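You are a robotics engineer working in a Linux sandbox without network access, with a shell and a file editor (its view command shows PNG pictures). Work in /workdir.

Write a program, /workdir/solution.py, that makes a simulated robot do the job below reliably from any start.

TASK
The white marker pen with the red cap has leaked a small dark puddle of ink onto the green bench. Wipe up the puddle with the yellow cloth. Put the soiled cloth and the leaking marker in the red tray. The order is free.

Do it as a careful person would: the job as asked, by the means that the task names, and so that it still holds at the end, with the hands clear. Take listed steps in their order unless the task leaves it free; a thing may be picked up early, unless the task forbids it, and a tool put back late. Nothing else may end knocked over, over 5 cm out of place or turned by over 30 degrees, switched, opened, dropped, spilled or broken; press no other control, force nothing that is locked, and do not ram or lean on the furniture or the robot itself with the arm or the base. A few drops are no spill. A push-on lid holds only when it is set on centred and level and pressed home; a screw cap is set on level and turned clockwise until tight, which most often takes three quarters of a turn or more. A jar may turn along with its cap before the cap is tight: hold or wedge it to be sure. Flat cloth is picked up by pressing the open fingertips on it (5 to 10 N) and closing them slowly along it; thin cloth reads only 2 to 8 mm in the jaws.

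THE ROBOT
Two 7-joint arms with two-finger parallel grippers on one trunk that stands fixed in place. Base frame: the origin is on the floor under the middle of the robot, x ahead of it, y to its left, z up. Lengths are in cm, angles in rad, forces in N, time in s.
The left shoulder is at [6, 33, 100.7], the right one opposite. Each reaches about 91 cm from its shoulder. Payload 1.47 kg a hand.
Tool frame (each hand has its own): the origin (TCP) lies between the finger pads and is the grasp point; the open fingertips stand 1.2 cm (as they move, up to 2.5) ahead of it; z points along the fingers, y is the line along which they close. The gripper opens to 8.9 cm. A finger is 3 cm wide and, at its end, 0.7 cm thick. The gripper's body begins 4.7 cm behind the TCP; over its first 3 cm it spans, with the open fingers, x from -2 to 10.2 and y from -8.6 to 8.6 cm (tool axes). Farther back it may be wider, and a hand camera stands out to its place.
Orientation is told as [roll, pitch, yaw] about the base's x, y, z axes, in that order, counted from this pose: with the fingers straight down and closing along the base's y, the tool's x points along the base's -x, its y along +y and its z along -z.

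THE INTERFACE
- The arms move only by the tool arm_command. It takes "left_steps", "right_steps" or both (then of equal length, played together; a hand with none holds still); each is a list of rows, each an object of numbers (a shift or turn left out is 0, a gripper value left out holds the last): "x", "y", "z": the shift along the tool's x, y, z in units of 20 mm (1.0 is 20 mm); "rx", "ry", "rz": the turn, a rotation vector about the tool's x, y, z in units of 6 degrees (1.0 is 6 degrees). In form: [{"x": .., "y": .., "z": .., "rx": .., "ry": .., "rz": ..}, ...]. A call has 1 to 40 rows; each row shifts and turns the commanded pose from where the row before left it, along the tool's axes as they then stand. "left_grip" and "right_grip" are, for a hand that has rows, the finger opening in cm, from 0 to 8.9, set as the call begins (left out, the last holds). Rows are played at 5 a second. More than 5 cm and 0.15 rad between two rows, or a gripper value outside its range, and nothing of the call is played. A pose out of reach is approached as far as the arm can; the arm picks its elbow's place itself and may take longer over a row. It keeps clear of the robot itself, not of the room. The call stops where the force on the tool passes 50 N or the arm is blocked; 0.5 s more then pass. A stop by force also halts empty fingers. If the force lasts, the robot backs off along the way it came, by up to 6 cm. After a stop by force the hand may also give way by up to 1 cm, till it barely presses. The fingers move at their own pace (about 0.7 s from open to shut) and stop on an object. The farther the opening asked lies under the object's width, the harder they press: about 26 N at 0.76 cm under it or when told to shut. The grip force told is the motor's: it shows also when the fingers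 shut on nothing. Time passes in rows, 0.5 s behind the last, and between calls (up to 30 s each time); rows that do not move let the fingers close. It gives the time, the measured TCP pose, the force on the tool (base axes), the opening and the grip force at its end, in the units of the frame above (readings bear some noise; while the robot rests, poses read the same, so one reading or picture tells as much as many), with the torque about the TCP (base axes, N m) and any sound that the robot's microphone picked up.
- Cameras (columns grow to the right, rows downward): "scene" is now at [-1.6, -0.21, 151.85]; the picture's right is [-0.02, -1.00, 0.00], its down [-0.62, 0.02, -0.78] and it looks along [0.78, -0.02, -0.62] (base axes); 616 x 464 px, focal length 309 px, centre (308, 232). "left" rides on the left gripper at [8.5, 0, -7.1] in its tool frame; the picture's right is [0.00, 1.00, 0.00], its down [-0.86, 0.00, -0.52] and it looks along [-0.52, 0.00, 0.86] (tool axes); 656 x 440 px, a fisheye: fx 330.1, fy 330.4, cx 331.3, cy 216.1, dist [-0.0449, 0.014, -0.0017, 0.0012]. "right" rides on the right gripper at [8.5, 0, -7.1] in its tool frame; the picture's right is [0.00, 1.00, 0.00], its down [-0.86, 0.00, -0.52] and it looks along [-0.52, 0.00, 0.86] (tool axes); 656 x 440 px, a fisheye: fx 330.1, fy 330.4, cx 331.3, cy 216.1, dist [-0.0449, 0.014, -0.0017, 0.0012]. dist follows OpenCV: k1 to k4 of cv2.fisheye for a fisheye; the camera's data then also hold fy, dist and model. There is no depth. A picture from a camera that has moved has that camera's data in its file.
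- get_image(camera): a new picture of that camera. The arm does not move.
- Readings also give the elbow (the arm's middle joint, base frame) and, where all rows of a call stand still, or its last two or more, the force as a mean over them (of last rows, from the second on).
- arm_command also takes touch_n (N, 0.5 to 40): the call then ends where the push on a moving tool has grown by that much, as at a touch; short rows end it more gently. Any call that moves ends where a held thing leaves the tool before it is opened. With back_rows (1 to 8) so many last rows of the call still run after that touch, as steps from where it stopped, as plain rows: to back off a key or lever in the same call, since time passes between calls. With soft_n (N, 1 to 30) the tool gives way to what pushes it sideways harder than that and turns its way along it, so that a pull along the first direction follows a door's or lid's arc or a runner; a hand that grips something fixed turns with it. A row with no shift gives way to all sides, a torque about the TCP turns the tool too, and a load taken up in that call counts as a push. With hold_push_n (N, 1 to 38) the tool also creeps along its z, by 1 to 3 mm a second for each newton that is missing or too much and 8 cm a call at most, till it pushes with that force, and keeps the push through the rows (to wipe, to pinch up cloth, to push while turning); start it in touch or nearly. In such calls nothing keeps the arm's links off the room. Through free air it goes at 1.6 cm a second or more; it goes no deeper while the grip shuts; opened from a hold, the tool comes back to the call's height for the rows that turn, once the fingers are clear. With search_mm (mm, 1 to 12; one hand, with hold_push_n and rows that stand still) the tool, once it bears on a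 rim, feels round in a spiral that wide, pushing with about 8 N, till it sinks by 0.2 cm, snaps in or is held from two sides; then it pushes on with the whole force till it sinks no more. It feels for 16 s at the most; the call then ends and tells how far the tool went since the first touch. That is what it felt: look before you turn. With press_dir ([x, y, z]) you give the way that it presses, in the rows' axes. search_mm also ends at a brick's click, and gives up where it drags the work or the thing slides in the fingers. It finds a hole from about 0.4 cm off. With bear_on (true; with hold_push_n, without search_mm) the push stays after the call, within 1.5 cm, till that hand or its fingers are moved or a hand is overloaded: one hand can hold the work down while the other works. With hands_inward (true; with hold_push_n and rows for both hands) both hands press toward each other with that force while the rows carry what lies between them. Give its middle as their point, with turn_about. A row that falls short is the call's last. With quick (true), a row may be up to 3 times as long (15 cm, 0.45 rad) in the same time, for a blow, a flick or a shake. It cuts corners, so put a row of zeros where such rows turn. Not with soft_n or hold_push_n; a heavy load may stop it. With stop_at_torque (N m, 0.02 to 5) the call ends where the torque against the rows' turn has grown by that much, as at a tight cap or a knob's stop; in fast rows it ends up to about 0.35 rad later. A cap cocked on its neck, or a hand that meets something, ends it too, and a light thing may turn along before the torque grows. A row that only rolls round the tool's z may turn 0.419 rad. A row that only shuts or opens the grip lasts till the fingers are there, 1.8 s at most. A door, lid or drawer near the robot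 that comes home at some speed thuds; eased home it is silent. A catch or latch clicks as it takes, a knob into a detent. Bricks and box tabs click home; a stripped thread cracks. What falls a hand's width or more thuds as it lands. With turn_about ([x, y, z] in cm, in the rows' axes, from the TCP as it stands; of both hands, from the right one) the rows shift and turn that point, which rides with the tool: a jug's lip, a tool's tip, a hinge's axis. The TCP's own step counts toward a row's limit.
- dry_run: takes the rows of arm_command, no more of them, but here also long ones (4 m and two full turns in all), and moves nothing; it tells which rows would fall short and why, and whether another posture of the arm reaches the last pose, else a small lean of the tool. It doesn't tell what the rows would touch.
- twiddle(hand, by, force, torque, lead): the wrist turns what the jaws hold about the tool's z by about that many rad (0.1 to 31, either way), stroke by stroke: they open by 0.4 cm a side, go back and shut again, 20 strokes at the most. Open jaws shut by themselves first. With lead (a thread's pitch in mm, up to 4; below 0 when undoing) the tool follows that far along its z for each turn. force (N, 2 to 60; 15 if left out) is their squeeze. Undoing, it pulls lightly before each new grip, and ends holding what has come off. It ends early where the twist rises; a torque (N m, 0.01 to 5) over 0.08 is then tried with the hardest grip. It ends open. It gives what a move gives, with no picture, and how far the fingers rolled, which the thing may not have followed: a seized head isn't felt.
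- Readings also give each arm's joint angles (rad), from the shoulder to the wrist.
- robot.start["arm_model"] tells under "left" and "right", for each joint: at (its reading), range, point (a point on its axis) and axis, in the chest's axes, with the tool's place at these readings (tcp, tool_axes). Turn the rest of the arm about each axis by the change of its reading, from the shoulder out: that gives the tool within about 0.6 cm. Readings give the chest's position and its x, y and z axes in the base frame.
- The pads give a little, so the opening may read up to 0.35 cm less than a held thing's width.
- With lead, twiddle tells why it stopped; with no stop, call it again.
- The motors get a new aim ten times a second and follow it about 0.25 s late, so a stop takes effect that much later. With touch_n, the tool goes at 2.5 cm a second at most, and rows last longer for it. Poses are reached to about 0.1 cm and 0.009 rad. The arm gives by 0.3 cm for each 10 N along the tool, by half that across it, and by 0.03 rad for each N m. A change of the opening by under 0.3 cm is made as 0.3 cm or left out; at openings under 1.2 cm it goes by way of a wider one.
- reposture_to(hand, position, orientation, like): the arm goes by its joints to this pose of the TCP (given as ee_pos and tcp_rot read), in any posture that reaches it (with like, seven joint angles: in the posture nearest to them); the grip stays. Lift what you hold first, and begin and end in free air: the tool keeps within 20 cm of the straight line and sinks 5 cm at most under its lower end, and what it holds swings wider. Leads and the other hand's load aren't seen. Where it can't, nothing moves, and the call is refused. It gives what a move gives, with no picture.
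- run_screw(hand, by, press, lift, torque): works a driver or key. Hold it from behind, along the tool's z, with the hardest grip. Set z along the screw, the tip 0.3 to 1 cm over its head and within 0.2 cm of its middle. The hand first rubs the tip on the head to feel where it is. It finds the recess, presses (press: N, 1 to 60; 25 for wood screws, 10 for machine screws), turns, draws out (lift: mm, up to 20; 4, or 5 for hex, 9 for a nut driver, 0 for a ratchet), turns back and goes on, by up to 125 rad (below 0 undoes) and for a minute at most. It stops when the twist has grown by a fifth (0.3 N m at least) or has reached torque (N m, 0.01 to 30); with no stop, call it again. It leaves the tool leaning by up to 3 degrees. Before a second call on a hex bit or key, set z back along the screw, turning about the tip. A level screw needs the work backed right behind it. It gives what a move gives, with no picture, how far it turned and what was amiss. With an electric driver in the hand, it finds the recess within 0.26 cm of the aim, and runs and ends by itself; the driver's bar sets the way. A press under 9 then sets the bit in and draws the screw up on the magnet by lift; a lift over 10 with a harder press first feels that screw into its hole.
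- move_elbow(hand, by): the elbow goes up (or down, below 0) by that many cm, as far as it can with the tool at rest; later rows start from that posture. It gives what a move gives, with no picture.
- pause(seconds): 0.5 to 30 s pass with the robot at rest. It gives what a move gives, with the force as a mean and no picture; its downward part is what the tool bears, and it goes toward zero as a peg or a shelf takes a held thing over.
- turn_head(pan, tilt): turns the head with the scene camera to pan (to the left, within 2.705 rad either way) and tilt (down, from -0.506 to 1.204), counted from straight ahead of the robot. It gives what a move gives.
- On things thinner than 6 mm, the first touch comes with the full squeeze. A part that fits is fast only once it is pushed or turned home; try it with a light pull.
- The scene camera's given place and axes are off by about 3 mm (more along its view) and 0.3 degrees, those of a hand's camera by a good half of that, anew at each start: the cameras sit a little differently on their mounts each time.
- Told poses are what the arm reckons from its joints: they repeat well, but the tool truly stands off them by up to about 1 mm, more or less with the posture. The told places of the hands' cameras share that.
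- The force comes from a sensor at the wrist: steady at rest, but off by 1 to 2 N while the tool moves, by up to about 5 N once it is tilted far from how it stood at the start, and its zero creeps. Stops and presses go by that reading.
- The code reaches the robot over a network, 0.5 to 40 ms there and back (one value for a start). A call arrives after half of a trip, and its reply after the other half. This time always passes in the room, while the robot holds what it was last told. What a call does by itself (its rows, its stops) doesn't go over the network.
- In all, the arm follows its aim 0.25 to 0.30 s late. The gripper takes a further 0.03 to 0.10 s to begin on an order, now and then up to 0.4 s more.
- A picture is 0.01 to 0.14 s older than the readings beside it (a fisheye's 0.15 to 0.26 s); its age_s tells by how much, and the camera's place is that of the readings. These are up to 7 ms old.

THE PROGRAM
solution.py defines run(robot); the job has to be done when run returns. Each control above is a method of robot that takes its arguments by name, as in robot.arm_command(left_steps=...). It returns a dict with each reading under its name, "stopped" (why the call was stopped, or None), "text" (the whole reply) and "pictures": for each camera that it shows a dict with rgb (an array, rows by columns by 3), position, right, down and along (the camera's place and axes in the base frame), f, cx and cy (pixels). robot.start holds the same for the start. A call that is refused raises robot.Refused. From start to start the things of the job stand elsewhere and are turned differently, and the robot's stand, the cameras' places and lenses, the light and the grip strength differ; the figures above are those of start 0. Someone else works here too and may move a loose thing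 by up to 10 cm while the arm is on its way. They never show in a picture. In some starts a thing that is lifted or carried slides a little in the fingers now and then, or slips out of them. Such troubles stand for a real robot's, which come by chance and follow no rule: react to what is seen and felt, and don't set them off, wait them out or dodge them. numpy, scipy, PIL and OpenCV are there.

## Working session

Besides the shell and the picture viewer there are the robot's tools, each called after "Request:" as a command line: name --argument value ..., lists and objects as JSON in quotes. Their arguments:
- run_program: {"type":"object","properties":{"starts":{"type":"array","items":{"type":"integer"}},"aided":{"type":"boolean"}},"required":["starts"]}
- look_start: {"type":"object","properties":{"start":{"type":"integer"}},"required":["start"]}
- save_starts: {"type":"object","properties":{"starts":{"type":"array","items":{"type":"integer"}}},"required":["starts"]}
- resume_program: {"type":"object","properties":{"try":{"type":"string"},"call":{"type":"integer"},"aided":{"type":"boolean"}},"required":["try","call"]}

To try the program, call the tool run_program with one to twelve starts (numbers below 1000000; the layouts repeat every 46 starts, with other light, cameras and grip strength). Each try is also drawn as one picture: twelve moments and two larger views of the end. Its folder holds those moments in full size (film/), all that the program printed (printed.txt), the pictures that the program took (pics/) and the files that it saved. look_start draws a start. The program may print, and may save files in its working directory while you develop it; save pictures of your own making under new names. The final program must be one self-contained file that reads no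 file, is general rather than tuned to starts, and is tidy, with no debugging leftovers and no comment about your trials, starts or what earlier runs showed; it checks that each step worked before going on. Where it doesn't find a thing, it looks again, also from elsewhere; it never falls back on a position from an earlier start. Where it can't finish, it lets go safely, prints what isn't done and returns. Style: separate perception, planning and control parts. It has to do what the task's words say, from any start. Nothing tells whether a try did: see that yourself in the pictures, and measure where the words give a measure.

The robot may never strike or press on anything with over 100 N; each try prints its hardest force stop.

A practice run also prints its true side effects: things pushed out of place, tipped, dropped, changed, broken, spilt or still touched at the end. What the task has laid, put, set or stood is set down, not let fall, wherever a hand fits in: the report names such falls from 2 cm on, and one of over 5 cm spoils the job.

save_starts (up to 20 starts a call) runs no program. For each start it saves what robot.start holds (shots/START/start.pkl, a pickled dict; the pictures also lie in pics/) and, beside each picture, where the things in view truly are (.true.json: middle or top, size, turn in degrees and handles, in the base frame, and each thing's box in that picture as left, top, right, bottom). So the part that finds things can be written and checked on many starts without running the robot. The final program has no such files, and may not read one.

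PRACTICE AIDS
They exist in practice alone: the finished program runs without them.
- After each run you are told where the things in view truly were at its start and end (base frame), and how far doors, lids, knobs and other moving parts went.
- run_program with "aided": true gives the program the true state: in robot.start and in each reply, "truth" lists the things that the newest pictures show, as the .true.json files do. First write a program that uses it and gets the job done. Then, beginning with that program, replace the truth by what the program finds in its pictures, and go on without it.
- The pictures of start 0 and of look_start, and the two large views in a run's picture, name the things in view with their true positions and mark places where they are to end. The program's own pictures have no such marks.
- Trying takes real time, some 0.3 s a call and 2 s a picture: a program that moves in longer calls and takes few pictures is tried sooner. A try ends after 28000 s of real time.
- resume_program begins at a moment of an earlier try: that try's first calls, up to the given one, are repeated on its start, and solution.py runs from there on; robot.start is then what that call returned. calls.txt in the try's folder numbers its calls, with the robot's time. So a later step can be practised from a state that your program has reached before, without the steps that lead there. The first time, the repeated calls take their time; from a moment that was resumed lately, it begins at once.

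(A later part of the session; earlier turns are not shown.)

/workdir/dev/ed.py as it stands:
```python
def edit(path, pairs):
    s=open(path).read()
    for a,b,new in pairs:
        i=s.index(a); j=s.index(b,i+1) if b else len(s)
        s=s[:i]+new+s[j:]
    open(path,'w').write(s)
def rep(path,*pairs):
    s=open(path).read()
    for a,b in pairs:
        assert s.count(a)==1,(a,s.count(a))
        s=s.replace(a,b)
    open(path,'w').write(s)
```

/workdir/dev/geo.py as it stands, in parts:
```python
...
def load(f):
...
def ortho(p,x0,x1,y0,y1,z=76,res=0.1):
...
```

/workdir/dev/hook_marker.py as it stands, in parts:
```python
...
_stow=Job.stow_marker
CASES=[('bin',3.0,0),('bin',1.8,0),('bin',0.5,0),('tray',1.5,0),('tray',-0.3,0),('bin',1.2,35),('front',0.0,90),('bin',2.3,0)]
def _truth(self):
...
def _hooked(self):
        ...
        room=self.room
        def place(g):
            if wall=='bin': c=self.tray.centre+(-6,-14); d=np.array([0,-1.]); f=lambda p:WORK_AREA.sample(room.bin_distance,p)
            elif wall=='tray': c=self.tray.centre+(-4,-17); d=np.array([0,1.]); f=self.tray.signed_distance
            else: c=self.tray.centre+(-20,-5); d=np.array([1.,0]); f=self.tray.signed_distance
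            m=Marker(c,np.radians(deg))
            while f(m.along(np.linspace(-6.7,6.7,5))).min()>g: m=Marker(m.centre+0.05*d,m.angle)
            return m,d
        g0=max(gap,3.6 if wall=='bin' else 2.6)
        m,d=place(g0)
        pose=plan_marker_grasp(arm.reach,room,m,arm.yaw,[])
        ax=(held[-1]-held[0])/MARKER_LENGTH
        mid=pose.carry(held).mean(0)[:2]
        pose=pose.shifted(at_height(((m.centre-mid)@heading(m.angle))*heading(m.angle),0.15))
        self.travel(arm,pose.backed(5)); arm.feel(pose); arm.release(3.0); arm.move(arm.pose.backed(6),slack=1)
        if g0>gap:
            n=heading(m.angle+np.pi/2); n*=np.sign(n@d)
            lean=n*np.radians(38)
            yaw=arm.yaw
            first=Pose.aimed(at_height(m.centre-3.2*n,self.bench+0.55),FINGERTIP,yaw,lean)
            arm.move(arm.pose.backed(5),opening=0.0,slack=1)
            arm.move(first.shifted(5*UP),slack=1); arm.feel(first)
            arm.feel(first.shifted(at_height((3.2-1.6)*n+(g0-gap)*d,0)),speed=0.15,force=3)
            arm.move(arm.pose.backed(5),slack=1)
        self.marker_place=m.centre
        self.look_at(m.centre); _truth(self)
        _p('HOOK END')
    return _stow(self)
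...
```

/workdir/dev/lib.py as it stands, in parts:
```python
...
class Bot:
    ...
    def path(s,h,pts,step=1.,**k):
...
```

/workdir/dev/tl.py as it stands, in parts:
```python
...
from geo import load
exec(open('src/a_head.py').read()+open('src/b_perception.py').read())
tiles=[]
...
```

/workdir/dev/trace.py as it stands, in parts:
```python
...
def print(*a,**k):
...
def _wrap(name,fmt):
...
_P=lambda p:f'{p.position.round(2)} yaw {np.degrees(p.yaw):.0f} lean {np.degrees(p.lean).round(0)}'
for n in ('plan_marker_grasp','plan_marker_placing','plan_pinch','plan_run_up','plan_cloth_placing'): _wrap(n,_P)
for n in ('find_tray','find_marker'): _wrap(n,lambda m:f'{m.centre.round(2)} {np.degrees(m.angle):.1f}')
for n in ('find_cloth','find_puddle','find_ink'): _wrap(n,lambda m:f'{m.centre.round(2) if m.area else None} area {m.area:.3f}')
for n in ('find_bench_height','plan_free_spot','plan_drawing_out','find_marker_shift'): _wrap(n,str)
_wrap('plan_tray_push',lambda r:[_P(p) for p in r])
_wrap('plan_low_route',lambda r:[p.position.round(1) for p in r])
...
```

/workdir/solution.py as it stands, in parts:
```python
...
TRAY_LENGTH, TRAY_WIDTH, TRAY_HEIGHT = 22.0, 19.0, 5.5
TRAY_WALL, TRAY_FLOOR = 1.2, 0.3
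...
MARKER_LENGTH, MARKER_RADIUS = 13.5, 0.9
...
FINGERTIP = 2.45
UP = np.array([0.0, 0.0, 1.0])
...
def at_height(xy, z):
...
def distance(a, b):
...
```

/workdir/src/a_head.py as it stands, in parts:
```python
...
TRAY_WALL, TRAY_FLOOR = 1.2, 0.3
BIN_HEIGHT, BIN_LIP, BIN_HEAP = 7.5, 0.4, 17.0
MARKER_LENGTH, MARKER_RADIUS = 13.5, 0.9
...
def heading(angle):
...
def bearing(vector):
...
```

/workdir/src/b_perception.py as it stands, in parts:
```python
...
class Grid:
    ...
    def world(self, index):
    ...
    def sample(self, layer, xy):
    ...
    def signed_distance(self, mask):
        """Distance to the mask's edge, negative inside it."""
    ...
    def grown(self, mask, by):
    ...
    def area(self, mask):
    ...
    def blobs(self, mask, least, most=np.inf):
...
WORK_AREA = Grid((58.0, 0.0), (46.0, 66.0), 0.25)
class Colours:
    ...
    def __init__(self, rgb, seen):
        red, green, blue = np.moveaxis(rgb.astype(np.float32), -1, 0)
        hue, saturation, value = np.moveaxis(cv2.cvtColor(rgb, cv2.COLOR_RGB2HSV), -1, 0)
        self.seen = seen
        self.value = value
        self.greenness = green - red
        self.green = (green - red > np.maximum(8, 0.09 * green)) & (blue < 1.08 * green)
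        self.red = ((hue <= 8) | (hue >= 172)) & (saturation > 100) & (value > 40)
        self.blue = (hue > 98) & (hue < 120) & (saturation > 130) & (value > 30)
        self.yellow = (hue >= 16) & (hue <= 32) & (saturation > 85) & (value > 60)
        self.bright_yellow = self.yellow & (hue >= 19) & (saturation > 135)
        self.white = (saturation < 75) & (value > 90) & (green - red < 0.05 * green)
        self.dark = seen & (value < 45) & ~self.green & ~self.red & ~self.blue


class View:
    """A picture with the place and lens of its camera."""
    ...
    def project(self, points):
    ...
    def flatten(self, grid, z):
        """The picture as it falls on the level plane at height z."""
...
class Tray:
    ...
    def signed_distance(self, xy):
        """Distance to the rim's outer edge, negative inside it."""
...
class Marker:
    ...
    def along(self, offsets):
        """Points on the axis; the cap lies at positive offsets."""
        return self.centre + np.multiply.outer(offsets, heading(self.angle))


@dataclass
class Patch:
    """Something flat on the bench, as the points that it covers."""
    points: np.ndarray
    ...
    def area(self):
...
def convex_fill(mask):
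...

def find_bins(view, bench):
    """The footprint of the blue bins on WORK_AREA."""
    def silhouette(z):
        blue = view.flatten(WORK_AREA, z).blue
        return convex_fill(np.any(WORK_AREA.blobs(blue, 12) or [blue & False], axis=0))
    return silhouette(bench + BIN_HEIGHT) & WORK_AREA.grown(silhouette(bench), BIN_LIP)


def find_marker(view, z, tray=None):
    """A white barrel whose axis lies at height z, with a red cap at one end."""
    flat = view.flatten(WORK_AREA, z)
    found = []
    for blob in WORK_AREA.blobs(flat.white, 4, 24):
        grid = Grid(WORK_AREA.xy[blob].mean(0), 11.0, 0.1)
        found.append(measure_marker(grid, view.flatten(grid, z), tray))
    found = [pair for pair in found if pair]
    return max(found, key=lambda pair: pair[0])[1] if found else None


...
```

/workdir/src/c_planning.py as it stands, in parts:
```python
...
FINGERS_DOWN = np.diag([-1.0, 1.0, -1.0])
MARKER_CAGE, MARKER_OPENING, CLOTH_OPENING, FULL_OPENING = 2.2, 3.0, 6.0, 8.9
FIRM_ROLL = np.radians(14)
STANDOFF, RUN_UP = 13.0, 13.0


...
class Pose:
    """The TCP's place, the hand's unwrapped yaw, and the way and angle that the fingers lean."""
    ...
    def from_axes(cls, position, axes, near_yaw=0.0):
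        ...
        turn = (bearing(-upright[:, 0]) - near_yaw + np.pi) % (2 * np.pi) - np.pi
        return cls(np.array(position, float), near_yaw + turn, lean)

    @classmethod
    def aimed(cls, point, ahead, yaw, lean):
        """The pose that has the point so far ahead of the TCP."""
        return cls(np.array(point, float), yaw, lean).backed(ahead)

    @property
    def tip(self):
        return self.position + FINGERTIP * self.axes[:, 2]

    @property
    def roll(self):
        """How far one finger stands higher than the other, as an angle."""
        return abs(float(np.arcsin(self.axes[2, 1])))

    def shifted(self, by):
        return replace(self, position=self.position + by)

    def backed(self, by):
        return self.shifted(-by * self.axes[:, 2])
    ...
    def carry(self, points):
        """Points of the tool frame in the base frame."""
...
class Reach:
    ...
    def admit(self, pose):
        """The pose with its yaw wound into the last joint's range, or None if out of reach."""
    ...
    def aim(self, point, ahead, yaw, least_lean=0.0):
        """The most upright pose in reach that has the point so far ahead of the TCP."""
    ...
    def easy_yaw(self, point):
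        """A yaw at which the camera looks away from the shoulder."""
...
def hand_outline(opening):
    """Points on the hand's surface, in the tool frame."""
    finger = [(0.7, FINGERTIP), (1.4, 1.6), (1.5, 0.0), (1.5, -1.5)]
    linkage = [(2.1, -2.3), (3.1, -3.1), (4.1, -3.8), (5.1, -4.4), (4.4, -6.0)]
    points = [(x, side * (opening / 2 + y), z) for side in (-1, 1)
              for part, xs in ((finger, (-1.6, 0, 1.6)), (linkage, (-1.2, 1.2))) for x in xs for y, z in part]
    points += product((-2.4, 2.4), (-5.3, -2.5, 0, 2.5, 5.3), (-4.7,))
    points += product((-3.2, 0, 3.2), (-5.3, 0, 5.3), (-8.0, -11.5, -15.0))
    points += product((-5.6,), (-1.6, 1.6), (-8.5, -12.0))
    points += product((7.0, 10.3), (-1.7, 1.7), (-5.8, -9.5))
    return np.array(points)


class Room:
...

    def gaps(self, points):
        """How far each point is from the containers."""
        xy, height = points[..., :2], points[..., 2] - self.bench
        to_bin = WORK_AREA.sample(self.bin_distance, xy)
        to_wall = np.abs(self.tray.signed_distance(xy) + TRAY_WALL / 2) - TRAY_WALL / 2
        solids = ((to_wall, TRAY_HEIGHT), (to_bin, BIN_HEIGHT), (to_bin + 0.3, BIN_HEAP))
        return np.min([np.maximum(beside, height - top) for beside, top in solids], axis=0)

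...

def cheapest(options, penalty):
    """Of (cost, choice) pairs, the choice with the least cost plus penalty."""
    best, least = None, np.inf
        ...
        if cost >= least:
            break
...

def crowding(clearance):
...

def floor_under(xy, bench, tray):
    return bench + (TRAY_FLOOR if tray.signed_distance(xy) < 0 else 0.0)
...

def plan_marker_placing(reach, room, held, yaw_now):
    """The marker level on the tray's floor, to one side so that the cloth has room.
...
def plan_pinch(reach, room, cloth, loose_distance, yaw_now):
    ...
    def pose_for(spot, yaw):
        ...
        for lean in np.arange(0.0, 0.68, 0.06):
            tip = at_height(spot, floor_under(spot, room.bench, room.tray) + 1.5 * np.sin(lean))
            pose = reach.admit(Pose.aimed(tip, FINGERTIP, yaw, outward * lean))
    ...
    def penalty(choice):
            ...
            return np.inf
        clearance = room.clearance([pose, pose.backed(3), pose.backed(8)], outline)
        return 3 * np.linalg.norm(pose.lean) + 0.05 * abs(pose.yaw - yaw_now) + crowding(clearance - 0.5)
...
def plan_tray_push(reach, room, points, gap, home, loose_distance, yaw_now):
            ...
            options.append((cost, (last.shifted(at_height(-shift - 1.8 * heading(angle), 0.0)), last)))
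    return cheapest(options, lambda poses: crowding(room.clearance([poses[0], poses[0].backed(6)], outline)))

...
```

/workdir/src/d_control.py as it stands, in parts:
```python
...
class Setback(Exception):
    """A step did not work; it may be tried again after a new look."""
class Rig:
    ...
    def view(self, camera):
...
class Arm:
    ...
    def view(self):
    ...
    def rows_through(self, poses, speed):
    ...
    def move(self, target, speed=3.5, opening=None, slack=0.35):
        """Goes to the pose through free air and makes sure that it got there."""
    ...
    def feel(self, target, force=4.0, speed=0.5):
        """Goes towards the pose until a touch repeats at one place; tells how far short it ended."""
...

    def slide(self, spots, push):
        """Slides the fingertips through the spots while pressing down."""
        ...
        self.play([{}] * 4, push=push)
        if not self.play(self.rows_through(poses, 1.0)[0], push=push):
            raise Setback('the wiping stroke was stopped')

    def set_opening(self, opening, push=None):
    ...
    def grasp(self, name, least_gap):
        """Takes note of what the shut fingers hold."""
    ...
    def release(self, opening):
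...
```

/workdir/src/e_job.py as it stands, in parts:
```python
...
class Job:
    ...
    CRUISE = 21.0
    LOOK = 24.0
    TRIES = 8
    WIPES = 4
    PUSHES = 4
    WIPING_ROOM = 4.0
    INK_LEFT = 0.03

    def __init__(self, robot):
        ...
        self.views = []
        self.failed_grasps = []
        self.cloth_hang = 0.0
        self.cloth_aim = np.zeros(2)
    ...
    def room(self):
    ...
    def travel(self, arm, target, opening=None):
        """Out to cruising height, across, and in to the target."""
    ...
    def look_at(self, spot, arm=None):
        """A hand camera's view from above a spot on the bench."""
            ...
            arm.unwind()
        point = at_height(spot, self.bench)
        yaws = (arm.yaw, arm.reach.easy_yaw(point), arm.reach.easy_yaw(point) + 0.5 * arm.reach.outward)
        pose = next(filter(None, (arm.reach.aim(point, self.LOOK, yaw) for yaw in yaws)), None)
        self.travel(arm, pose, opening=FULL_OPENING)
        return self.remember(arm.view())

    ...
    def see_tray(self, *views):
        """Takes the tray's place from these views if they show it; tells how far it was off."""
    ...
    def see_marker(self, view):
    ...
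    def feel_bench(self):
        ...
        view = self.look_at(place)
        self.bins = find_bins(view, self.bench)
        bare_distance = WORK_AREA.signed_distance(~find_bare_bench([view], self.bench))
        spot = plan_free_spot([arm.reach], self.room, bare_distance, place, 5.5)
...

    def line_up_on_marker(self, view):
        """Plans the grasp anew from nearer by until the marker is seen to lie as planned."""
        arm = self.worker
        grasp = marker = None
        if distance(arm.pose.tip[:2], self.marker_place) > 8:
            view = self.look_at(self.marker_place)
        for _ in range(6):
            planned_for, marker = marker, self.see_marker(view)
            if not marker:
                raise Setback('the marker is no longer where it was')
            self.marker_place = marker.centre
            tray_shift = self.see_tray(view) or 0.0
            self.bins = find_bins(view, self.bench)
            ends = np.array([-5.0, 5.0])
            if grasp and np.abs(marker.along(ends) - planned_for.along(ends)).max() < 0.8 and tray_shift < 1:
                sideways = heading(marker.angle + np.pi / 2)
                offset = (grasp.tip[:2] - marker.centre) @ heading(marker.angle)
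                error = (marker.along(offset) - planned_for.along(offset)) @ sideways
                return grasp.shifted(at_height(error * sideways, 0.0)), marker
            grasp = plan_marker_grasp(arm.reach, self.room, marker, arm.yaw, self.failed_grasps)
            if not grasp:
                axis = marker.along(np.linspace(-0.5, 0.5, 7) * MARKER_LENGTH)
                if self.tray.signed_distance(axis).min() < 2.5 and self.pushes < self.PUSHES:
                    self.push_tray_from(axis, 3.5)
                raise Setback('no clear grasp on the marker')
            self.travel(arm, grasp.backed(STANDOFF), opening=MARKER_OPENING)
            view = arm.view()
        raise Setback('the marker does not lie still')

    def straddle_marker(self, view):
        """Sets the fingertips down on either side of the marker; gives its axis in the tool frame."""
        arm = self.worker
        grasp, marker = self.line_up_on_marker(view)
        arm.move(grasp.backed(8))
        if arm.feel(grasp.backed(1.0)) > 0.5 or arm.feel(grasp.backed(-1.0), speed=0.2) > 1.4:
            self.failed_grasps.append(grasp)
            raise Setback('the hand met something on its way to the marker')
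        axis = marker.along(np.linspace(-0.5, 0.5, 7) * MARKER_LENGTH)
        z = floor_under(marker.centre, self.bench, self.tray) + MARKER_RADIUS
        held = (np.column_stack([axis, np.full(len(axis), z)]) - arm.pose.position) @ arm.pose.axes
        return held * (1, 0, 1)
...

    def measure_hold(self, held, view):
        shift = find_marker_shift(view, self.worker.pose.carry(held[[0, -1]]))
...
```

```bash
cd /workdir && for r in 15 10 13; do echo == $r; python3 dev/short.py 014_start$r | sed -n '/TRUTH/,$p' | grep -E 'TRUTH|find_marker |plan_marker_g|plan_draw|!!|pick_up_marker/set' | head -42; done; ls runs/014_start15/pics | grep -v json | tr '\n' ' '
```

```text
== 15
TRUTH [('reject tray', [80.0, -16.9, 78.7], 0.0), ('marker pen', [75.1, -38.9, 76.8], 0.0)]
 > find_marker [ 74.98 -38.88] -0.9
 > find_marker [ 74.98 -38.88] -0.9
 > plan_marker_grasp [ 77.47 -37.26 79.51] yaw -178 lean [ 10. -33.]
 > find_marker [ 74.85 -38.62] -0.4
 > plan_drawing_out [-1.0000000e+01 1.2246468e-15 0.0000000e+00]
 > find_marker None
!! stow_marker: the marker is no longer where it was
 > find_marker None
 > find_marker None
 > find_marker None
 > find_marker None
 > find_marker [ 74.9 -38.88] -0.7
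 > find_marker [ 74.91 -38.59] -1.0
 > plan_marker_grasp [ 78.4 -37. 79.51] yaw -178 lean [ 10. -33.]
 > find_marker [ 74.76 -38.78] -0.2
 > plan_drawing_out [-1.0000000e+01 1.2246468e-15 0.0000000e+00]
 > find_marker None
!! stow_marker: the marker is no longer where it was
 > find_marker None
 > find_marker None
 > find_marker None
 > find_marker None
 > find_marker [ 74.83 -39.03] -0.9
 > find_marker [ 74.99 -38.83] -1.2
 > plan_marker_grasp [ 78.48 -37.24 79.51] yaw -178 lean [ 10. -33.]
 > find_marker [ 74.81 -38.58] 0.1
 > plan_drawing_out [-1.0000000e+01 1.2246468e-15 0.0000000e+00]
 > find_marker None
!! stow_marker: the marker is no longer where it was
 > find_marker None
 > find_marker None
 > find_marker None
 > find_marker None
 > find_marker [ 74.84 -38.95] -0.5
 > find_marker [ 74.82 -38.72] 0.1
 > plan_marker_grasp [ 75.82 -37.19 79.31] yaw -180 lean [ 0. -33.]
 > find_marker [ 74.74 -38.66] 0.1
 > plan_drawing_out [-1.0000000e+01 1.2246468e-15 0.0000000e+00]
 > find_marker None
!! stow_marker: the marker is no longer where it was
 > find_marker None
== 10
TRUTH [('reject tray', [77.6, -17.8, 78.7], -1.0), ('marker pen', [72.2, -37.3, 76.9], 0.0)]
 > find_marker [ 71.59 -36.97] 0.6
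 > find_marker [ 71.59 -36.97] 0.6
 > plan_marker_grasp [ 65.68 -35.25 79.67] yaw -170 lean [ 32. -29.]
 > find_marker [ 72.08 -37.07] -0.8
 > plan_drawing_out [1.8369702e-16 3.0000000e+00 0.0000000e+00]
 > find_marker [ 71.79 -36.17] 1.3
 > plan_marker_grasp [ 71.78 -35.49 79.04] yaw -179 lean [ 0. -18.]
 > find_marker [ 71.6 -36.26] 0.9
 > plan_drawing_out [-2.0000000e+00 2.4492936e-16 0.0000000e+00]
 > find_marker [ 71.73 -36.04] 0.7
 > plan_marker_grasp [ 66.03 -34.92 79.59] yaw -173 lean [ 31. -21.]
 > find_marker [ 71.99 -36.27] -0.3
130.0 pick_up_marker/set_opening 66.2,-35.2,79.5 | 0.47,0.47,-2.90 |F -0,1,0 g 1.64 
 > find_marker [ 75.4 -18.99] 179.9
== 13
000_left.png 000_right.png 000_scene.png 005_right.png 015_right.png 019_right.png 026_right.png 048_right.png 049_right.png 050_right.png 054_right.png 071_right.png 072_right.png 074_right.png 078_right.png 080_right.png 082_right.png 085_right.png 088_right.png 104_right.png 105_right.png 108_right.png 110_right.png 113_right.png 116_right.png 118_right.png 121_right.png 137_right.png 138_right.png 140_right.png 142_right.png 145_right.png 147_right.png 149_right.png 153_right.png 168_right.png 169_right.png 171_right.png 173_right.png 175_right.png 177_right.png 179_right.png 183_right.png 197_right.png 202_right.png 218_right.png 221_right.png 228_right.png 234_right.png 238_right.png 244_right.png 249_right.png 250_scene.png 257_right.png 
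```

```bash
cd /workdir && cat dev/geo.py | head -40; ls runs/014_start10/pics | grep -v json | tr '\n' ' '; cat runs/014_start10/pics/005_right.json
```

```text
import pickle,sys,numpy as np,cv2,json
def load(f):
    p={k:(np.array(v) if isinstance(v,list) else v) for k,v in json.load(open(f[:-4]+'.json')).items()}
    p['rgb']=cv2.imread(f)[:,:,::-1].copy(); return p
def project(p,P):
    d=P-p['position']
    x=d@p['right'];y=d@p['down'];z=d@p['along']
    if p.get('model')=='fisheye':
        r=np.hypot(x,y)+1e-9;t=np.arctan2(r,z);k=p['dist']
        td=t*(1+k[0]*t**2+k[1]*t**4+k[2]*t**6+k[3]*t**8)
        return p['cx']+p['f']*td*x/r,p['cy']+p['fy']*td*y/r
    return p['cx']+p['f']*x/z,p['cy']+p['f']*y/z
def ortho(p,x0,x1,y0,y1,z=76,res=0.1):
    xs=np.arange(x1,x0,-res);ys=np.arange(y1,y0,-res)
    X,Y=np.meshgrid(xs,ys,indexing='ij')
    u,v=project(p,np.dstack([X,Y,np.full_like(X,z)]))
    im=cv2.remap(p['rgb'],u.astype('f'),v.astype('f'),cv2.INTER_CUBIC)[:,:,::-1].copy()
    for x in range(int(np.ceil(x0/10))*10,int(x1),10):
        for y in range(int(np.ceil(y0/10))*10,int(y1),10):
            c=(int((y1-y)/res),int((x1-x)/res));cv2.circle(im,c,2,(255,255,0),-1);cv2.putText(im,f'{x},{y}',c,0,0.35,(255,255,0),1)
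    return im
000_left.png 000_right.png 000_scene.png 005_right.png 014_right.png 018_right.png 025_right.png 048_right.png 049_right.png 050_right.png 054_right.png 070_right.png 074_right.png 090_right.png 094_right.png 101_right.png 106_right.png 107_scene.png 115_right.png {"position": [55.93, -17.92, 107.36], "right": [0.3114, 0.9503, 0.0039], "down": [0.8121, -0.2682, 0.5182], "along": [0.4935, -0.1581, -0.8552], "f": 330.1, "cx": 331.3, "cy": 216.1, "fy": 330.4, "dist": [-0.0449, 0.014, -0.0017, 0.0012], "model": "fisheye", "age_s": 0.206}
```

```bash
cd /workdir && cat > dev/bins.py <<'E'
import sys,glob; sys.path.insert(0,'dev')
from geo import load,ortho
exec(open('src/a_head.py').read()+open('src/b_perception.py').read())
ims=[]
for n in sys.argv[2:]:
    p=load(glob.glob(f'runs/{sys.argv[1]}/pics/{int(n):03d}_right.png')[0])
    b=find_bins(View(p),76.0)
    im=ortho(p,45,100,-70,-20,z=83.5,res=0.125)
    for c in cv2.findContours(b.astype(np.uint8),cv2.RETR_EXTERNAL,cv2.CHAIN_APPROX_NONE)[0]:
        w=WORK_AREA.world(c[:,0]); cv2.polylines(im,[np.c_[(-20-w[:,1])/.125,(100-w[:,0])/.125].astype(np.int32)],True,(0,255,255),1)
    cv2.putText(im,f"{n} {p['position'].round(0)}",(5,20),0,.5,(0,255,255),1); ims.append(im)
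while len(ims)%4: ims.append(ims[0]*0)
cv2.imwrite('v/m.png',np.vstack([np.hstack(ims[i:i+4]) for i in range(0,len(ims),4)]))
E
python3 dev/bins.py 014_start10 5 14 18 50 54 70 74 90
```

```text
(no output)
```

View /workdir/v/m.png

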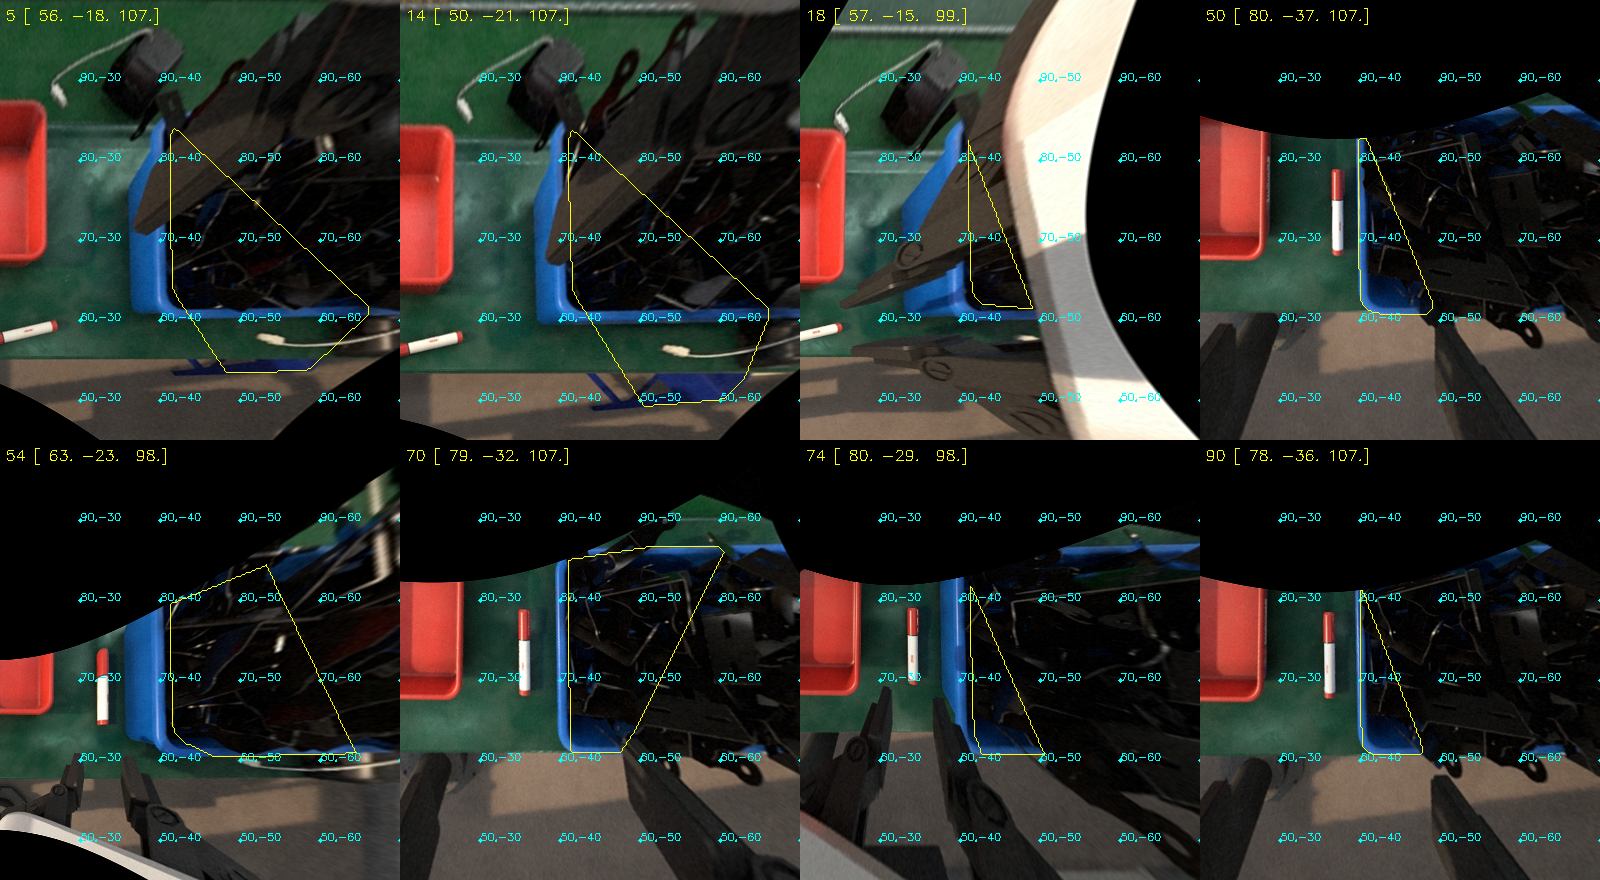

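```bash
cd /workdir && python3 - <<'E'
import sys,glob; sys.path.insert(0,'dev')
from geo import load
exec(open('src/a_head.py').read()+open('src/b_perception.py').read())
import json
for d in sorted(glob.glob('runs/012_*'))[:12]:
    v=View(load(d+'/pics/005_right.png'))
    col,row=v.project(np.dstack([WORK_AREA.xy,np.full(WORK_AREA.shape,76.)]))
    hsv=cv2.cvtColor(cv2.remap(v.rgb,col,row,1),cv2.COLOR_RGB2HSV)
    f=v.flatten(WORK_AREA,76.)
    print(d[9:],[(WORK_AREA.xy[b].mean(0).round().tolist(),int(WORK_AREA.area(b)),np.percentile(hsv[b][:,0],[5,50,95]).tolist()) for b in WORK_AREA.blobs(f.blue,12)])
E
```

```text
start0 [([49.0, -59.0], 20, [114.0, 116.0, 118.0]), ([69.0, -47.0], 173, [103.0, 105.0, 109.0])]
start1 [([44.0, -58.0], 23, [114.0, 116.0, 118.0]), ([58.0, -48.0], 123, [103.0, 106.0, 108.0]), ([77.0, -45.0], 24, [101.0, 105.0, 108.0])]
start13 [([43.0, -57.0], 29, [106.0, 115.0, 117.0]), ([63.0, -43.0], 188, [103.0, 105.0, 109.0])]Traceback (most recent call last):
  File "<stdin>", line 6, in <module>
  File "/workdir/dev/geo.py", line 3, in load
    p={k:(np.array(v) if isinstance(v,list) else v) for k,v in json.load(open(f[:-4]+'.json')).items()}
                                                                         ~~~~^^^^^^^^^^^^^^^^
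FileNotFoundError: [Errno 2] No such file or directory: 'runs/012_start14/pics/005_right.json'
```

```bash
cd /workdir && cat > /tmp/e3.py <<'E'
import sys; sys.path.insert(0,'dev')
from ed import *
rep('src/a_head.py',("BIN_HEIGHT, BIN_LIP, BIN_HEAP = 7.5, 0.4, 17.0","BIN_HEIGHT, BIN_LIP, BIN_HEAP = 7.5, 2.0, 17.0"))
rep('src/b_perception.py',("(hue > 98) & (hue < 120)","(hue > 98) & (hue < 112)"))
edit('src/b_perception.py',[("def find_bins(","def find_marker(",'''def find_bins(view, bench, seen_from):
    """The footprint of the blue bins on WORK_AREA, with the part hidden behind the wall that faces seen_from."""
    def silhouette(z):
        blue = view.flatten(WORK_AREA, z).blue
        return convex_fill(np.any(WORK_AREA.blobs(blue, 12) or [blue & False], axis=0))

    seen = silhouette(bench + BIN_HEIGHT) & WORK_AREA.grown(silhouette(bench), BIN_LIP)
    if not seen.any():
        return seen
    towards = WORK_AREA.xy[seen] - seen_from
    behind = 12 * heading(bearing(towards[np.linalg.norm(towards, axis=1).argmin()]))
    return convex_fill(seen | ndimage.shift(seen, behind[::-1] / WORK_AREA.cell, order=0))


''')])
E
python3 /tmp/e3.py; sed -i 's/find_bins(View(p),76.0)/find_bins(View(p),76.0,np.array([78.,-17]))/' dev/bins.py; python3 dev/bins.py 014_start10 5 14 18 50 54 70 74 90
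python3 - <<'E'
import sys,glob; sys.path.insert(0,'dev')
from geo import load
exec(open('src/a_head.py').read()+open('src/b_perception.py').read())
import json,re
for d in sorted(glob.glob('runs/01[12]_*')):
    s=int(d.split('start')[1])
    tr=None
    for f in glob.glob(f'shots/{s}/pics/*.true.json'):
        for t in json.load(open(f))['things']:
            if t['name']=='cleaning cloth': tr=np.array(t['centre'][:2])-(61.8,19.8)
    if tr is None: 
        m=re.findall(r'find_cloth \[ *([\d.]+) +([\d.]+) *\] area 3[23]',open(d+'/trace.txt').read())[-1]; tr=np.round((np.array(m,float)-(61.8,19.8))/5)*5
    out=[]
    for f in sorted(glob.glob(d+'/pics/*right.png'))[1:4]:
        b=find_bins(View(load(f)),76.,tr+(75,-17))
        p=WORK_AREA.xy[b]-tr
        out.append((round(p[:,1].max(),1),round(p[:,0].min()),round(p[p[:,1]>-43,0].max())) if len(p) and (p[:,1]>-43).any() else None)
    print(s,tr.round(),out)
E
```

```text
10 [5. 0.] [(np.float64(-39.8), 56, 81), (np.float64(-39.8), 56, 80), (np.float64(-39.5), 55, 80)]
11 [ 5. -5.] [(np.float64(-39.2), 56, 80), (np.float64(-39.2), 56, 80), (np.float64(-39.2), 56, 78)]
12 [ 5. -5.] [(np.float64(-40.0), 56, 82), (np.float64(-39.5), 56, 80), (np.float64(-39.8), 59, 81)]
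17 [-0. -5.] [(np.float64(-40.0), 55, 80), (np.float64(-40.0), 55, 81), (np.float64(-40.0), 52, 67)]
22 [0. 0.] [(np.float64(-39.8), 56, 81), (np.float64(-39.8), 55, 81), (np.float64(-39.8), 56, 75)]
26 [-5. -5.] [(np.float64(-40.2), 52, 68), (np.float64(-39.8), 56, 81), (np.float64(-40.0), 54, 72)]
3 [-0.  5.] [(np.float64(-40.0), 56, 81), (np.float64(-40.0), 56, 81), (np.float64(-40.0), 54, 72)]
5 [ 5. -5.] [(np.float64(-39.8), 56, 81), (np.float64(-39.2), 55, 80), (np.float64(-40.0), 55, 73)]
6 [-0.  0.] [(np.float64(-40.0), 55, 81), (np.float64(-40.0), 55, 80), (np.float64(-40.0), 57, 81)]
7 [5. 0.] [(np.float64(-40.2), 55, 80), (np.float64(-40.0), 56, 81), (np.float64(-40.0), 55, 74)]
8 [5. 0.] [(np.float64(-40.0), 55, 81), (np.float64(-40.0), 55, 81), (np.float64(-39.8), 56, 80)]
9 [-5.  0.] [(np.float64(-39.8), 56, 82), (np.float64(-39.8), 55, 81), (np.float64(-39.8), 56, 82)]
0 [0. 0.] [(np.float64(-40.0), 56, 81), (np.float64(-40.0), 56, 81), (np.float64(-39.8), 60, 81)]
1 [-5.  0.] [(np.float64(-39.8), 56, 81), (np.float64(-39.8), 56, 81), (np.float64(-40.0), 63, 81)]
13 [-5.  5.] [(np.float64(-40.2), 55, 80), (np.float64(-40.0), 55, 81), (np.float64(-40.2), 56, 77)]
14 [-5.  5.] [(np.float64(-39.8), 56, 82), (np.float64(-39.8), 56, 81), (np.float64(-39.8), 59, 72)]
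15 [5. 0.] [(np.float64(-40.2), 56, 81), (np.float64(-40.0), 56, 81), (np.float64(-40.5), 58, 82)]
16 [5. 0.] [(np.float64(-40.0), 55, 80), (np.float64(-39.5), 55, 80), (np.float64(-39.8), 56, 81)]
18 [0. 5.] [(np.float64(-40.2), 56, 81), (np.float64(-40.2), 56, 81), (np.float64(-40.0), 56, 78)]
19 [ 0. -5.] [(np.float64(-39.8), 56, 81), (np.float64(-40.0), 56, 81), (np.float64(-40.0), 54, 71)]
2 [5. 5.] [(np.float64(-40.2), 56, 81), (np.float64(-39.8), 56, 81), (np.float64(-40.0), 56, 81)]
20 [ 5. -5.] [(np.float64(-40.2), 56, 82), (np.float64(-40.2), 56, 81), (np.float64(-40.2), 50, 64)]
21 [0. 0.] [(np.float64(-40.0), 55, 81), (np.float64(-39.8), 55, 80), (np.float64(-40.0), 52, 66)]
4 [-5. -5.] [(np.float64(-39.8), 56, 81), (np.float64(-39.5), 55, 80), (np.float64(-39.5), 52, 68)]
```

View /workdir/v/m.png

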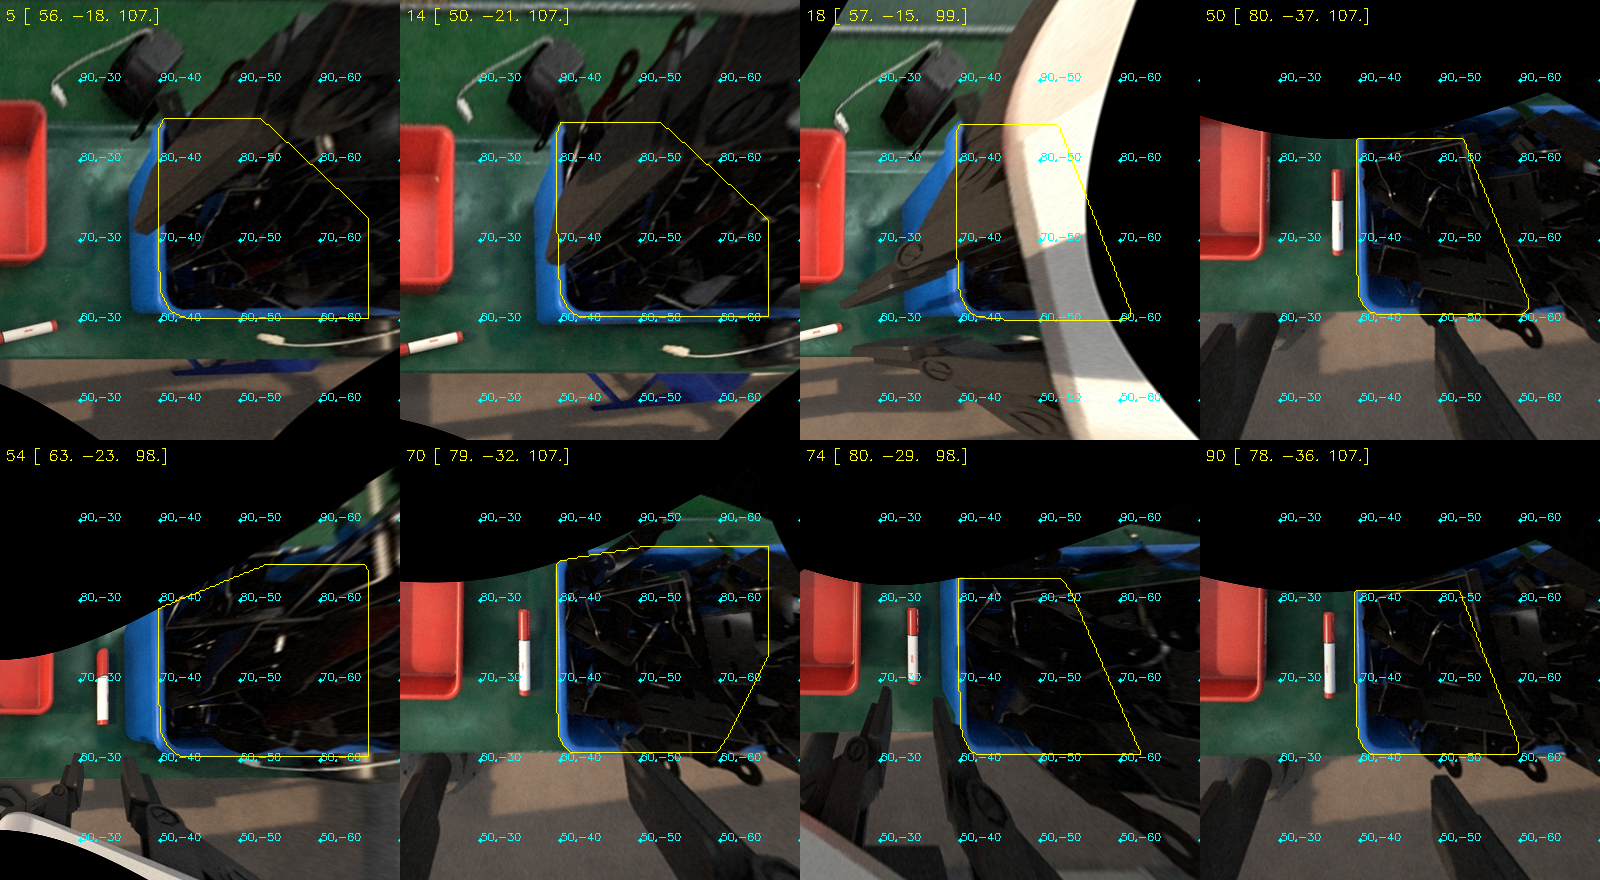

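```bash
cd /workdir && cat > /tmp/e4.py <<'E'
import sys; sys.path.insert(0,'dev')
from ed import *
rep('src/c_planning.py',
("""MARKER_CAGE, MARKER_OPENING, CLOTH_OPENING, FULL_OPENING = 2.2, 3.0, 6.0, 8.9
FIRM_ROLL = np.radians(14)
STANDOFF, RUN_UP = 13.0, 13.0
""","""HAND_CAMERA = np.array([8.5, 0.0, -7.1])
ROLLING_OPENING, MARKER_OPENING, CLOTH_OPENING, FULL_OPENING = 1.5, 3.0, 6.0, 8.9
LOOK, STANDOFF, RUN_UP = 24.0, 13.0, 13.0
"""),
('''    @property
    def roll(self):
        """How far one finger stands higher than the other, as an angle."""
        return abs(float(np.arcsin(self.axes[2, 1])))

''',''),
("(-5.3, 0, 5.3), (-8.0, -11.5, -15.0))","(-5.3, 0, 5.3), (-8.0, -11.5, -15.0, -20.0))"),
)
edit('src/c_planning.py',[("    def gaps(self, points):","def cheapest(",'''    def gaps(self, points, in_tray=False):
        """How far each point is from the containers, for a hand inside or outside the tray."""
        xy, height = points[..., :2], points[..., 2] - self.bench
        to_bin, to_rim = WORK_AREA.sample(self.bin_distance, xy), self.tray.signed_distance(xy)
        to_wall = -to_rim - TRAY_WALL if in_tray else to_rim
        solids = ((to_wall, TRAY_HEIGHT), (to_bin, BIN_HEIGHT), (to_bin + 1.2, BIN_HEAP))
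        return np.min([np.maximum(beside, height - top) for beside, top in solids], axis=0)

    def in_tray(self, point):
        return self.tray.signed_distance(point[:2]) < -TRAY_WALL

    def floor_under(self, point):
        return self.bench + TRAY_FLOOR * self.in_tray(point)

    def clearance(self, poses, outline):
        """The least gap to the containers, and of the hand's body to the bench."""
        points = np.array([pose.carry(outline) for pose in poses])
        body = points[:, outline[:, 2] < -3.0, 2]
        return min(self.gaps(points, self.in_tray(poses[0].tip)).min(), body.min() - self.bench)

    def approach_clearance(self, pose, outline):
        return self.clearance([pose.backed(by) for by in (0, 1.5, 3, 5, 8, 12, 16, 20)], outline)


@dataclass
class Approach:
    """Where the hand comes down at the marker; with a stroke it is to roll the marker, not to take it."""
    pose: Pose
    opening: float
    stroke: np.ndarray = None


'''),
("def floor_under(xy, bench, tray):","def plan_marker_placing(",'''def plan_look(reach, room, point, yaw_now):
    """A pose above the point from which no container hides it."""
    yaws = [yaw_now] + [reach.easy_yaw(point) + reach.outward * turn for turn in np.arange(0.0, 4.6, 0.5)]
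    poses = filter(None, (reach.aim(point, LOOK, yaw) for yaw in yaws))

    def penalty(pose):
        gaps = room.gaps(np.linspace(point + 2 * UP, pose.carry(HAND_CAMERA), 30), room.in_tray(point))
        return max(0.0, min(gaps[0], 2.5) - gaps.min())
    return cheapest([(0.1 * rank, pose) for rank, pose in enumerate(poses)], penalty)


def plan_marker_grasp(reach, room, marker, yaw_now, blocked):
    """Fingers across the marker, leaning a little from what stands next to it, and unlike the blocked tries."""
    outline = hand_outline(MARKER_OPENING)
    floor = room.floor_under(marker.centre)
    axis = at_height(heading(marker.angle), 0.0)
    options = []
    for flip, roll, pitch in product((0, np.pi), np.radians(np.arange(-21, 22, 3)), np.radians(np.arange(-30, 31, 10))):
        turn = Rotation.from_rotvec(roll * axis) * Rotation.from_euler('yz', [pitch, marker.angle + flip])
        axes = turn.as_matrix() @ FINGERS_DOWN
        for offset in np.arange(-4.0, 4.1, 1.0):
            pose = Pose.from_axes(at_height(marker.along(offset), floor + MARKER_RADIUS), axes)
            pose = reach.admit(pose.backed((pose.carry(outline)[:, 2].min() - floor) / axes[2, 2]))
            if pose:
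                cost = 3.5 * abs(roll) + 3 * abs(pitch) + 0.2 * abs(offset) + 0.08 * abs(pose.yaw - yaw_now)
                cost += 2 * sum(distance(pose.backed(8).position, old.backed(8).position) < 1.2 for old in blocked)
                options.append((cost, pose))
    margin = 0.4 + 0.3 * len(blocked)

    def penalty(pose):
        clearance = room.approach_clearance(pose, outline)
        return np.inf if clearance < min(margin, 1.3) else crowding(clearance)

    pose = cheapest(options, penalty)
    return pose and Approach(pose, MARKER_OPENING)


def plan_rolling(reach, room, marker, yaw_now):
    """Fingertips on top of the marker, and the stroke that rolls it away from the nearest wall."""
    outline = hand_outline(ROLLING_OPENING)
    z = room.floor_under(marker.centre) + MARKER_RADIUS
    across = [heading(marker.angle + side * np.pi / 2) for side in (1, -1)]
    away = max(across, key=lambda way: room.gaps(marker.axis(z) + at_height(3 * way, 0.0)).mean())
    options = []
    for flip, lean, pitch in product((0, np.pi), np.radians(np.arange(0, 37, 4)), np.radians(np.arange(-24, 25, 8))):
        above = Pose.aimed(at_height(marker.centre, z), FINGERTIP + MARKER_RADIUS, bearing(away) + flip,
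                           pitch * heading(marker.angle) - lean * away)
        for overreach in np.arange(-0.6, 1.0, 0.3):
            pose = reach.admit(above.shifted(overreach * np.cos(flip) * above.axes[:, 0]))
            if pose:
                cost = 2 * lean + 4 * abs(pitch) - 3 * overreach + 0.08 * abs(pose.yaw - yaw_now)
                options.append((cost, Approach(pose, ROLLING_OPENING, (1 + np.cos(lean)) * (overreach + 1.1) * away)))
    return cheapest(options, lambda approach: crowding(room.approach_clearance(approach.pose, outline)))


''')])
rep('src/c_planning.py',
("floor_under(spot, room.bench, room.tray)","room.floor_under(spot)"),
("room.clearance([poses[0], poses[0].backed(6)], outline)","room.approach_clearance(poses[0], outline)"),
("room.clearance([pose, pose.backed(3), pose.backed(8)], outline)","room.approach_clearance(pose, outline)"))
rep('src/b_perception.py',
("""        return self.centre + np.multiply.outer(offsets, heading(self.angle))
""","""        return self.centre + np.multiply.outer(offsets, heading(self.angle))

    def axis(self, z):
        \"\"\"Points from end to end of the marker, at this height.\"\"\"
        return np.array([at_height(xy, z) for xy in self.along(np.linspace(-0.5, 0.5, 7) * MARKER_LENGTH)])
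"""))
rep('src/d_control.py',
("def slide(self, spots, push):","def slide(self, spots, push, speed=1.0):"),
("self.rows_through(poses, 1.0)[0]","self.rows_through(poses, speed)[0]"),
("'the wiping stroke was stopped'","'a stroke along the bench was stopped'"))
rep('src/e_job.py',
("    LOOK = 24.0\n",""),
("    PUSHES = 4\n","    PUSHES = 4\n    ROLLS = 6\n"),
("        self.failed_grasps = []\n","        self.blocked = []\n"),
("""        point = at_height(spot, self.bench)
        yaws = (arm.yaw, arm.reach.easy_yaw(point), arm.reach.easy_yaw(point) + 0.5 * arm.reach.outward)
        pose = next(filter(None, (arm.reach.aim(point, self.LOOK, yaw) for yaw in yaws)), None)
        self.travel(arm, pose, opening=FULL_OPENING)
""","""        self.travel(arm, plan_look(arm.reach, self.room, at_height(spot, self.bench), arm.yaw), opening=FULL_OPENING)
"""),
("        self.bins = find_bins(view, self.bench)\n        bare_distance","        self.bins = find_bins(view, self.bench, self.tray.centre)\n        bare_distance"),
)
edit('src/e_job.py',[("    def line_up_on_marker(","    def measure_hold(",'''    def line_up_on_marker(self, view):
        """Plans the approach anew from nearer by until the marker is seen to lie as planned."""
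        arm = self.worker
        approach = marker = None
        if distance(arm.pose.tip[:2], self.marker_place) > 8:
            view = self.look_at(self.marker_place)
        self.bins |= find_bins(view, self.bench, self.tray.centre)
        for _ in range(6):
            planned_for, marker = marker, self.see_marker(view)
            if not marker:
                raise Setback('the marker is no longer where it was')
            self.marker_place = marker.centre
            tray_shift = self.see_tray(view) or 0.0
            if approach and np.abs(marker.axis(0) - planned_for.axis(0)).max() < 0.9 and tray_shift < 1:
                sideways = heading(marker.angle + np.pi / 2)
                offset = (approach.pose.tip[:2] - marker.centre) @ heading(marker.angle)
                error = (marker.along(offset) - planned_for.along(offset)) @ sideways
                return replace(approach, pose=approach.pose.shifted(at_height(error * sideways, 0.0))), marker
            approach = (plan_marker_grasp(arm.reach, self.room, marker, arm.yaw, self.blocked)
                        or plan_rolling(arm.reach, self.room, marker, arm.yaw))
            if not approach:
                raise Setback('no clear way to the marker')
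            self.travel(arm, approach.pose.backed(STANDOFF), opening=approach.opening)
            view = arm.view()
        raise Setback('the marker does not lie still')

    def come_down(self, pose):
        """Lowers the fingertips until they touch what the pose has them on."""
        arm = self.worker
        arm.move(pose.backed(8))
        if arm.feel(pose.backed(1.0)) > 0.5 or arm.feel(pose.backed(-1.0), speed=0.2) > 1.5:
            self.blocked.append(pose)
            raise Setback('the hand met something on its way to the marker')

    def pick_up_marker(self, view):
        """Lifts the marker, after rolling it off a wall if need be; gives its axis in the tool frame."""
        arm = self.worker
        for _ in range(self.ROLLS):
            approach, marker = self.line_up_on_marker(view)
            self.come_down(approach.pose)
            if approach.stroke is None:
                break
            arm.slide([arm.pose.tip[:2] + approach.stroke], push=4, speed=0.3)
            view = self.look_at(self.marker_place)
        else:
            raise Setback('the marker does not come away from the wall')
        held = (marker.axis(self.room.floor_under(marker.centre) + MARKER_RADIUS) - arm.pose.position) @ arm.pose.axes
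        arm.set_opening(0.0)
        arm.grasp('marker', 1.2)
        held = self.measure_hold(held * (1, 0, 1), arm.view())
        arm.move(arm.pose.backed(6), speed=1.5, slack=1.0)
        return held

''')])
s=open('dev/trace.py').read()
s=s.replace("('plan_marker_grasp','plan_marker_placing'","('plan_marker_placing'").replace("'plan_drawing_out',","")
s=s.replace("_wrap('plan_tray_push'","for n in ('plan_marker_grasp','plan_rolling'): _wrap(n,lambda a:_P(a.pose)+f' stroke {a.stroke}')\n_wrap('plan_tray_push'")
open('dev/trace.py','w').write(s)
s=open('dev/hook_marker.py').read()
a=s.index("        g0=max(gap"); b=s.index("        self.marker_place=m.centre")
s=s[:a]+'''        g0=max(gap,6.8 if wall=='bin' else 3.4)
        m,d=place(g0)
        pose=min(filter(None,(arm.reach.aim(at_height(m.centre,self.bench+.15),FINGERTIP,m.angle+f) for f in (0,np.pi))),key=lambda p:abs(p.yaw-arm.yaw))
        mid=pose.carry(held).mean(0)[:2]
        pose=pose.shifted(at_height(((m.centre-mid)@heading(m.angle))*heading(m.angle),0.0))
        self.travel(arm,pose.backed(5)); arm.feel(pose); arm.release(3.0); arm.move(arm.pose.backed(5),slack=1)
        if g0>gap:
            n=heading(m.angle+np.pi/2); n*=np.sign(n@d)
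            lean=n*np.radians(38)
            yaw=arm.yaw
            first=Pose.aimed(at_height(m.centre-2.6*n,self.bench+0.55),FINGERTIP,yaw,lean)
            arm.move(arm.pose.shifted(3*UP),opening=0.0,slack=1)
            arm.move(first.shifted(6*UP),slack=1); arm.feel(first)
            arm.feel(first.shifted(at_height((2.6-1.5)*n+(g0-gap)*d,0)),speed=0.15,force=3)
            arm.move(arm.pose.backed(5),slack=1)
        m,_=place(gap)
'''+s[b:]
s=s.replace("c=self.tray.centre+(-6,-14)","c=self.tray.centre+(-9,-12)").replace("c=self.tray.centre+(-4,-17)","c=self.tray.centre+(-6,-17)")
s=s.replace("CASES=[('bin',3.0,0),('bin',1.8,0),('bin',0.5,0),('tray',1.5,0),('tray',-0.3,0),('bin',1.2,35),('front',0.0,90),('bin',2.3,0)]",
"CASES=[('bin',3.1,0),('bin',1.9,0),('bin',0.9,0),('tray',1.5,0),('tray',0.5,0),('bin',1.5,25),('front',0.5,90),('bin',4.0,0)]")
open('dev/hook_marker.py','w').write(s)
E
python3 /tmp/e4.py && dev/build.sh dev/trace.py dev/which.py dev/hook_marker.py && python3 -m pyflakes solution.py 2>/dev/null | head
```

```text
built
```

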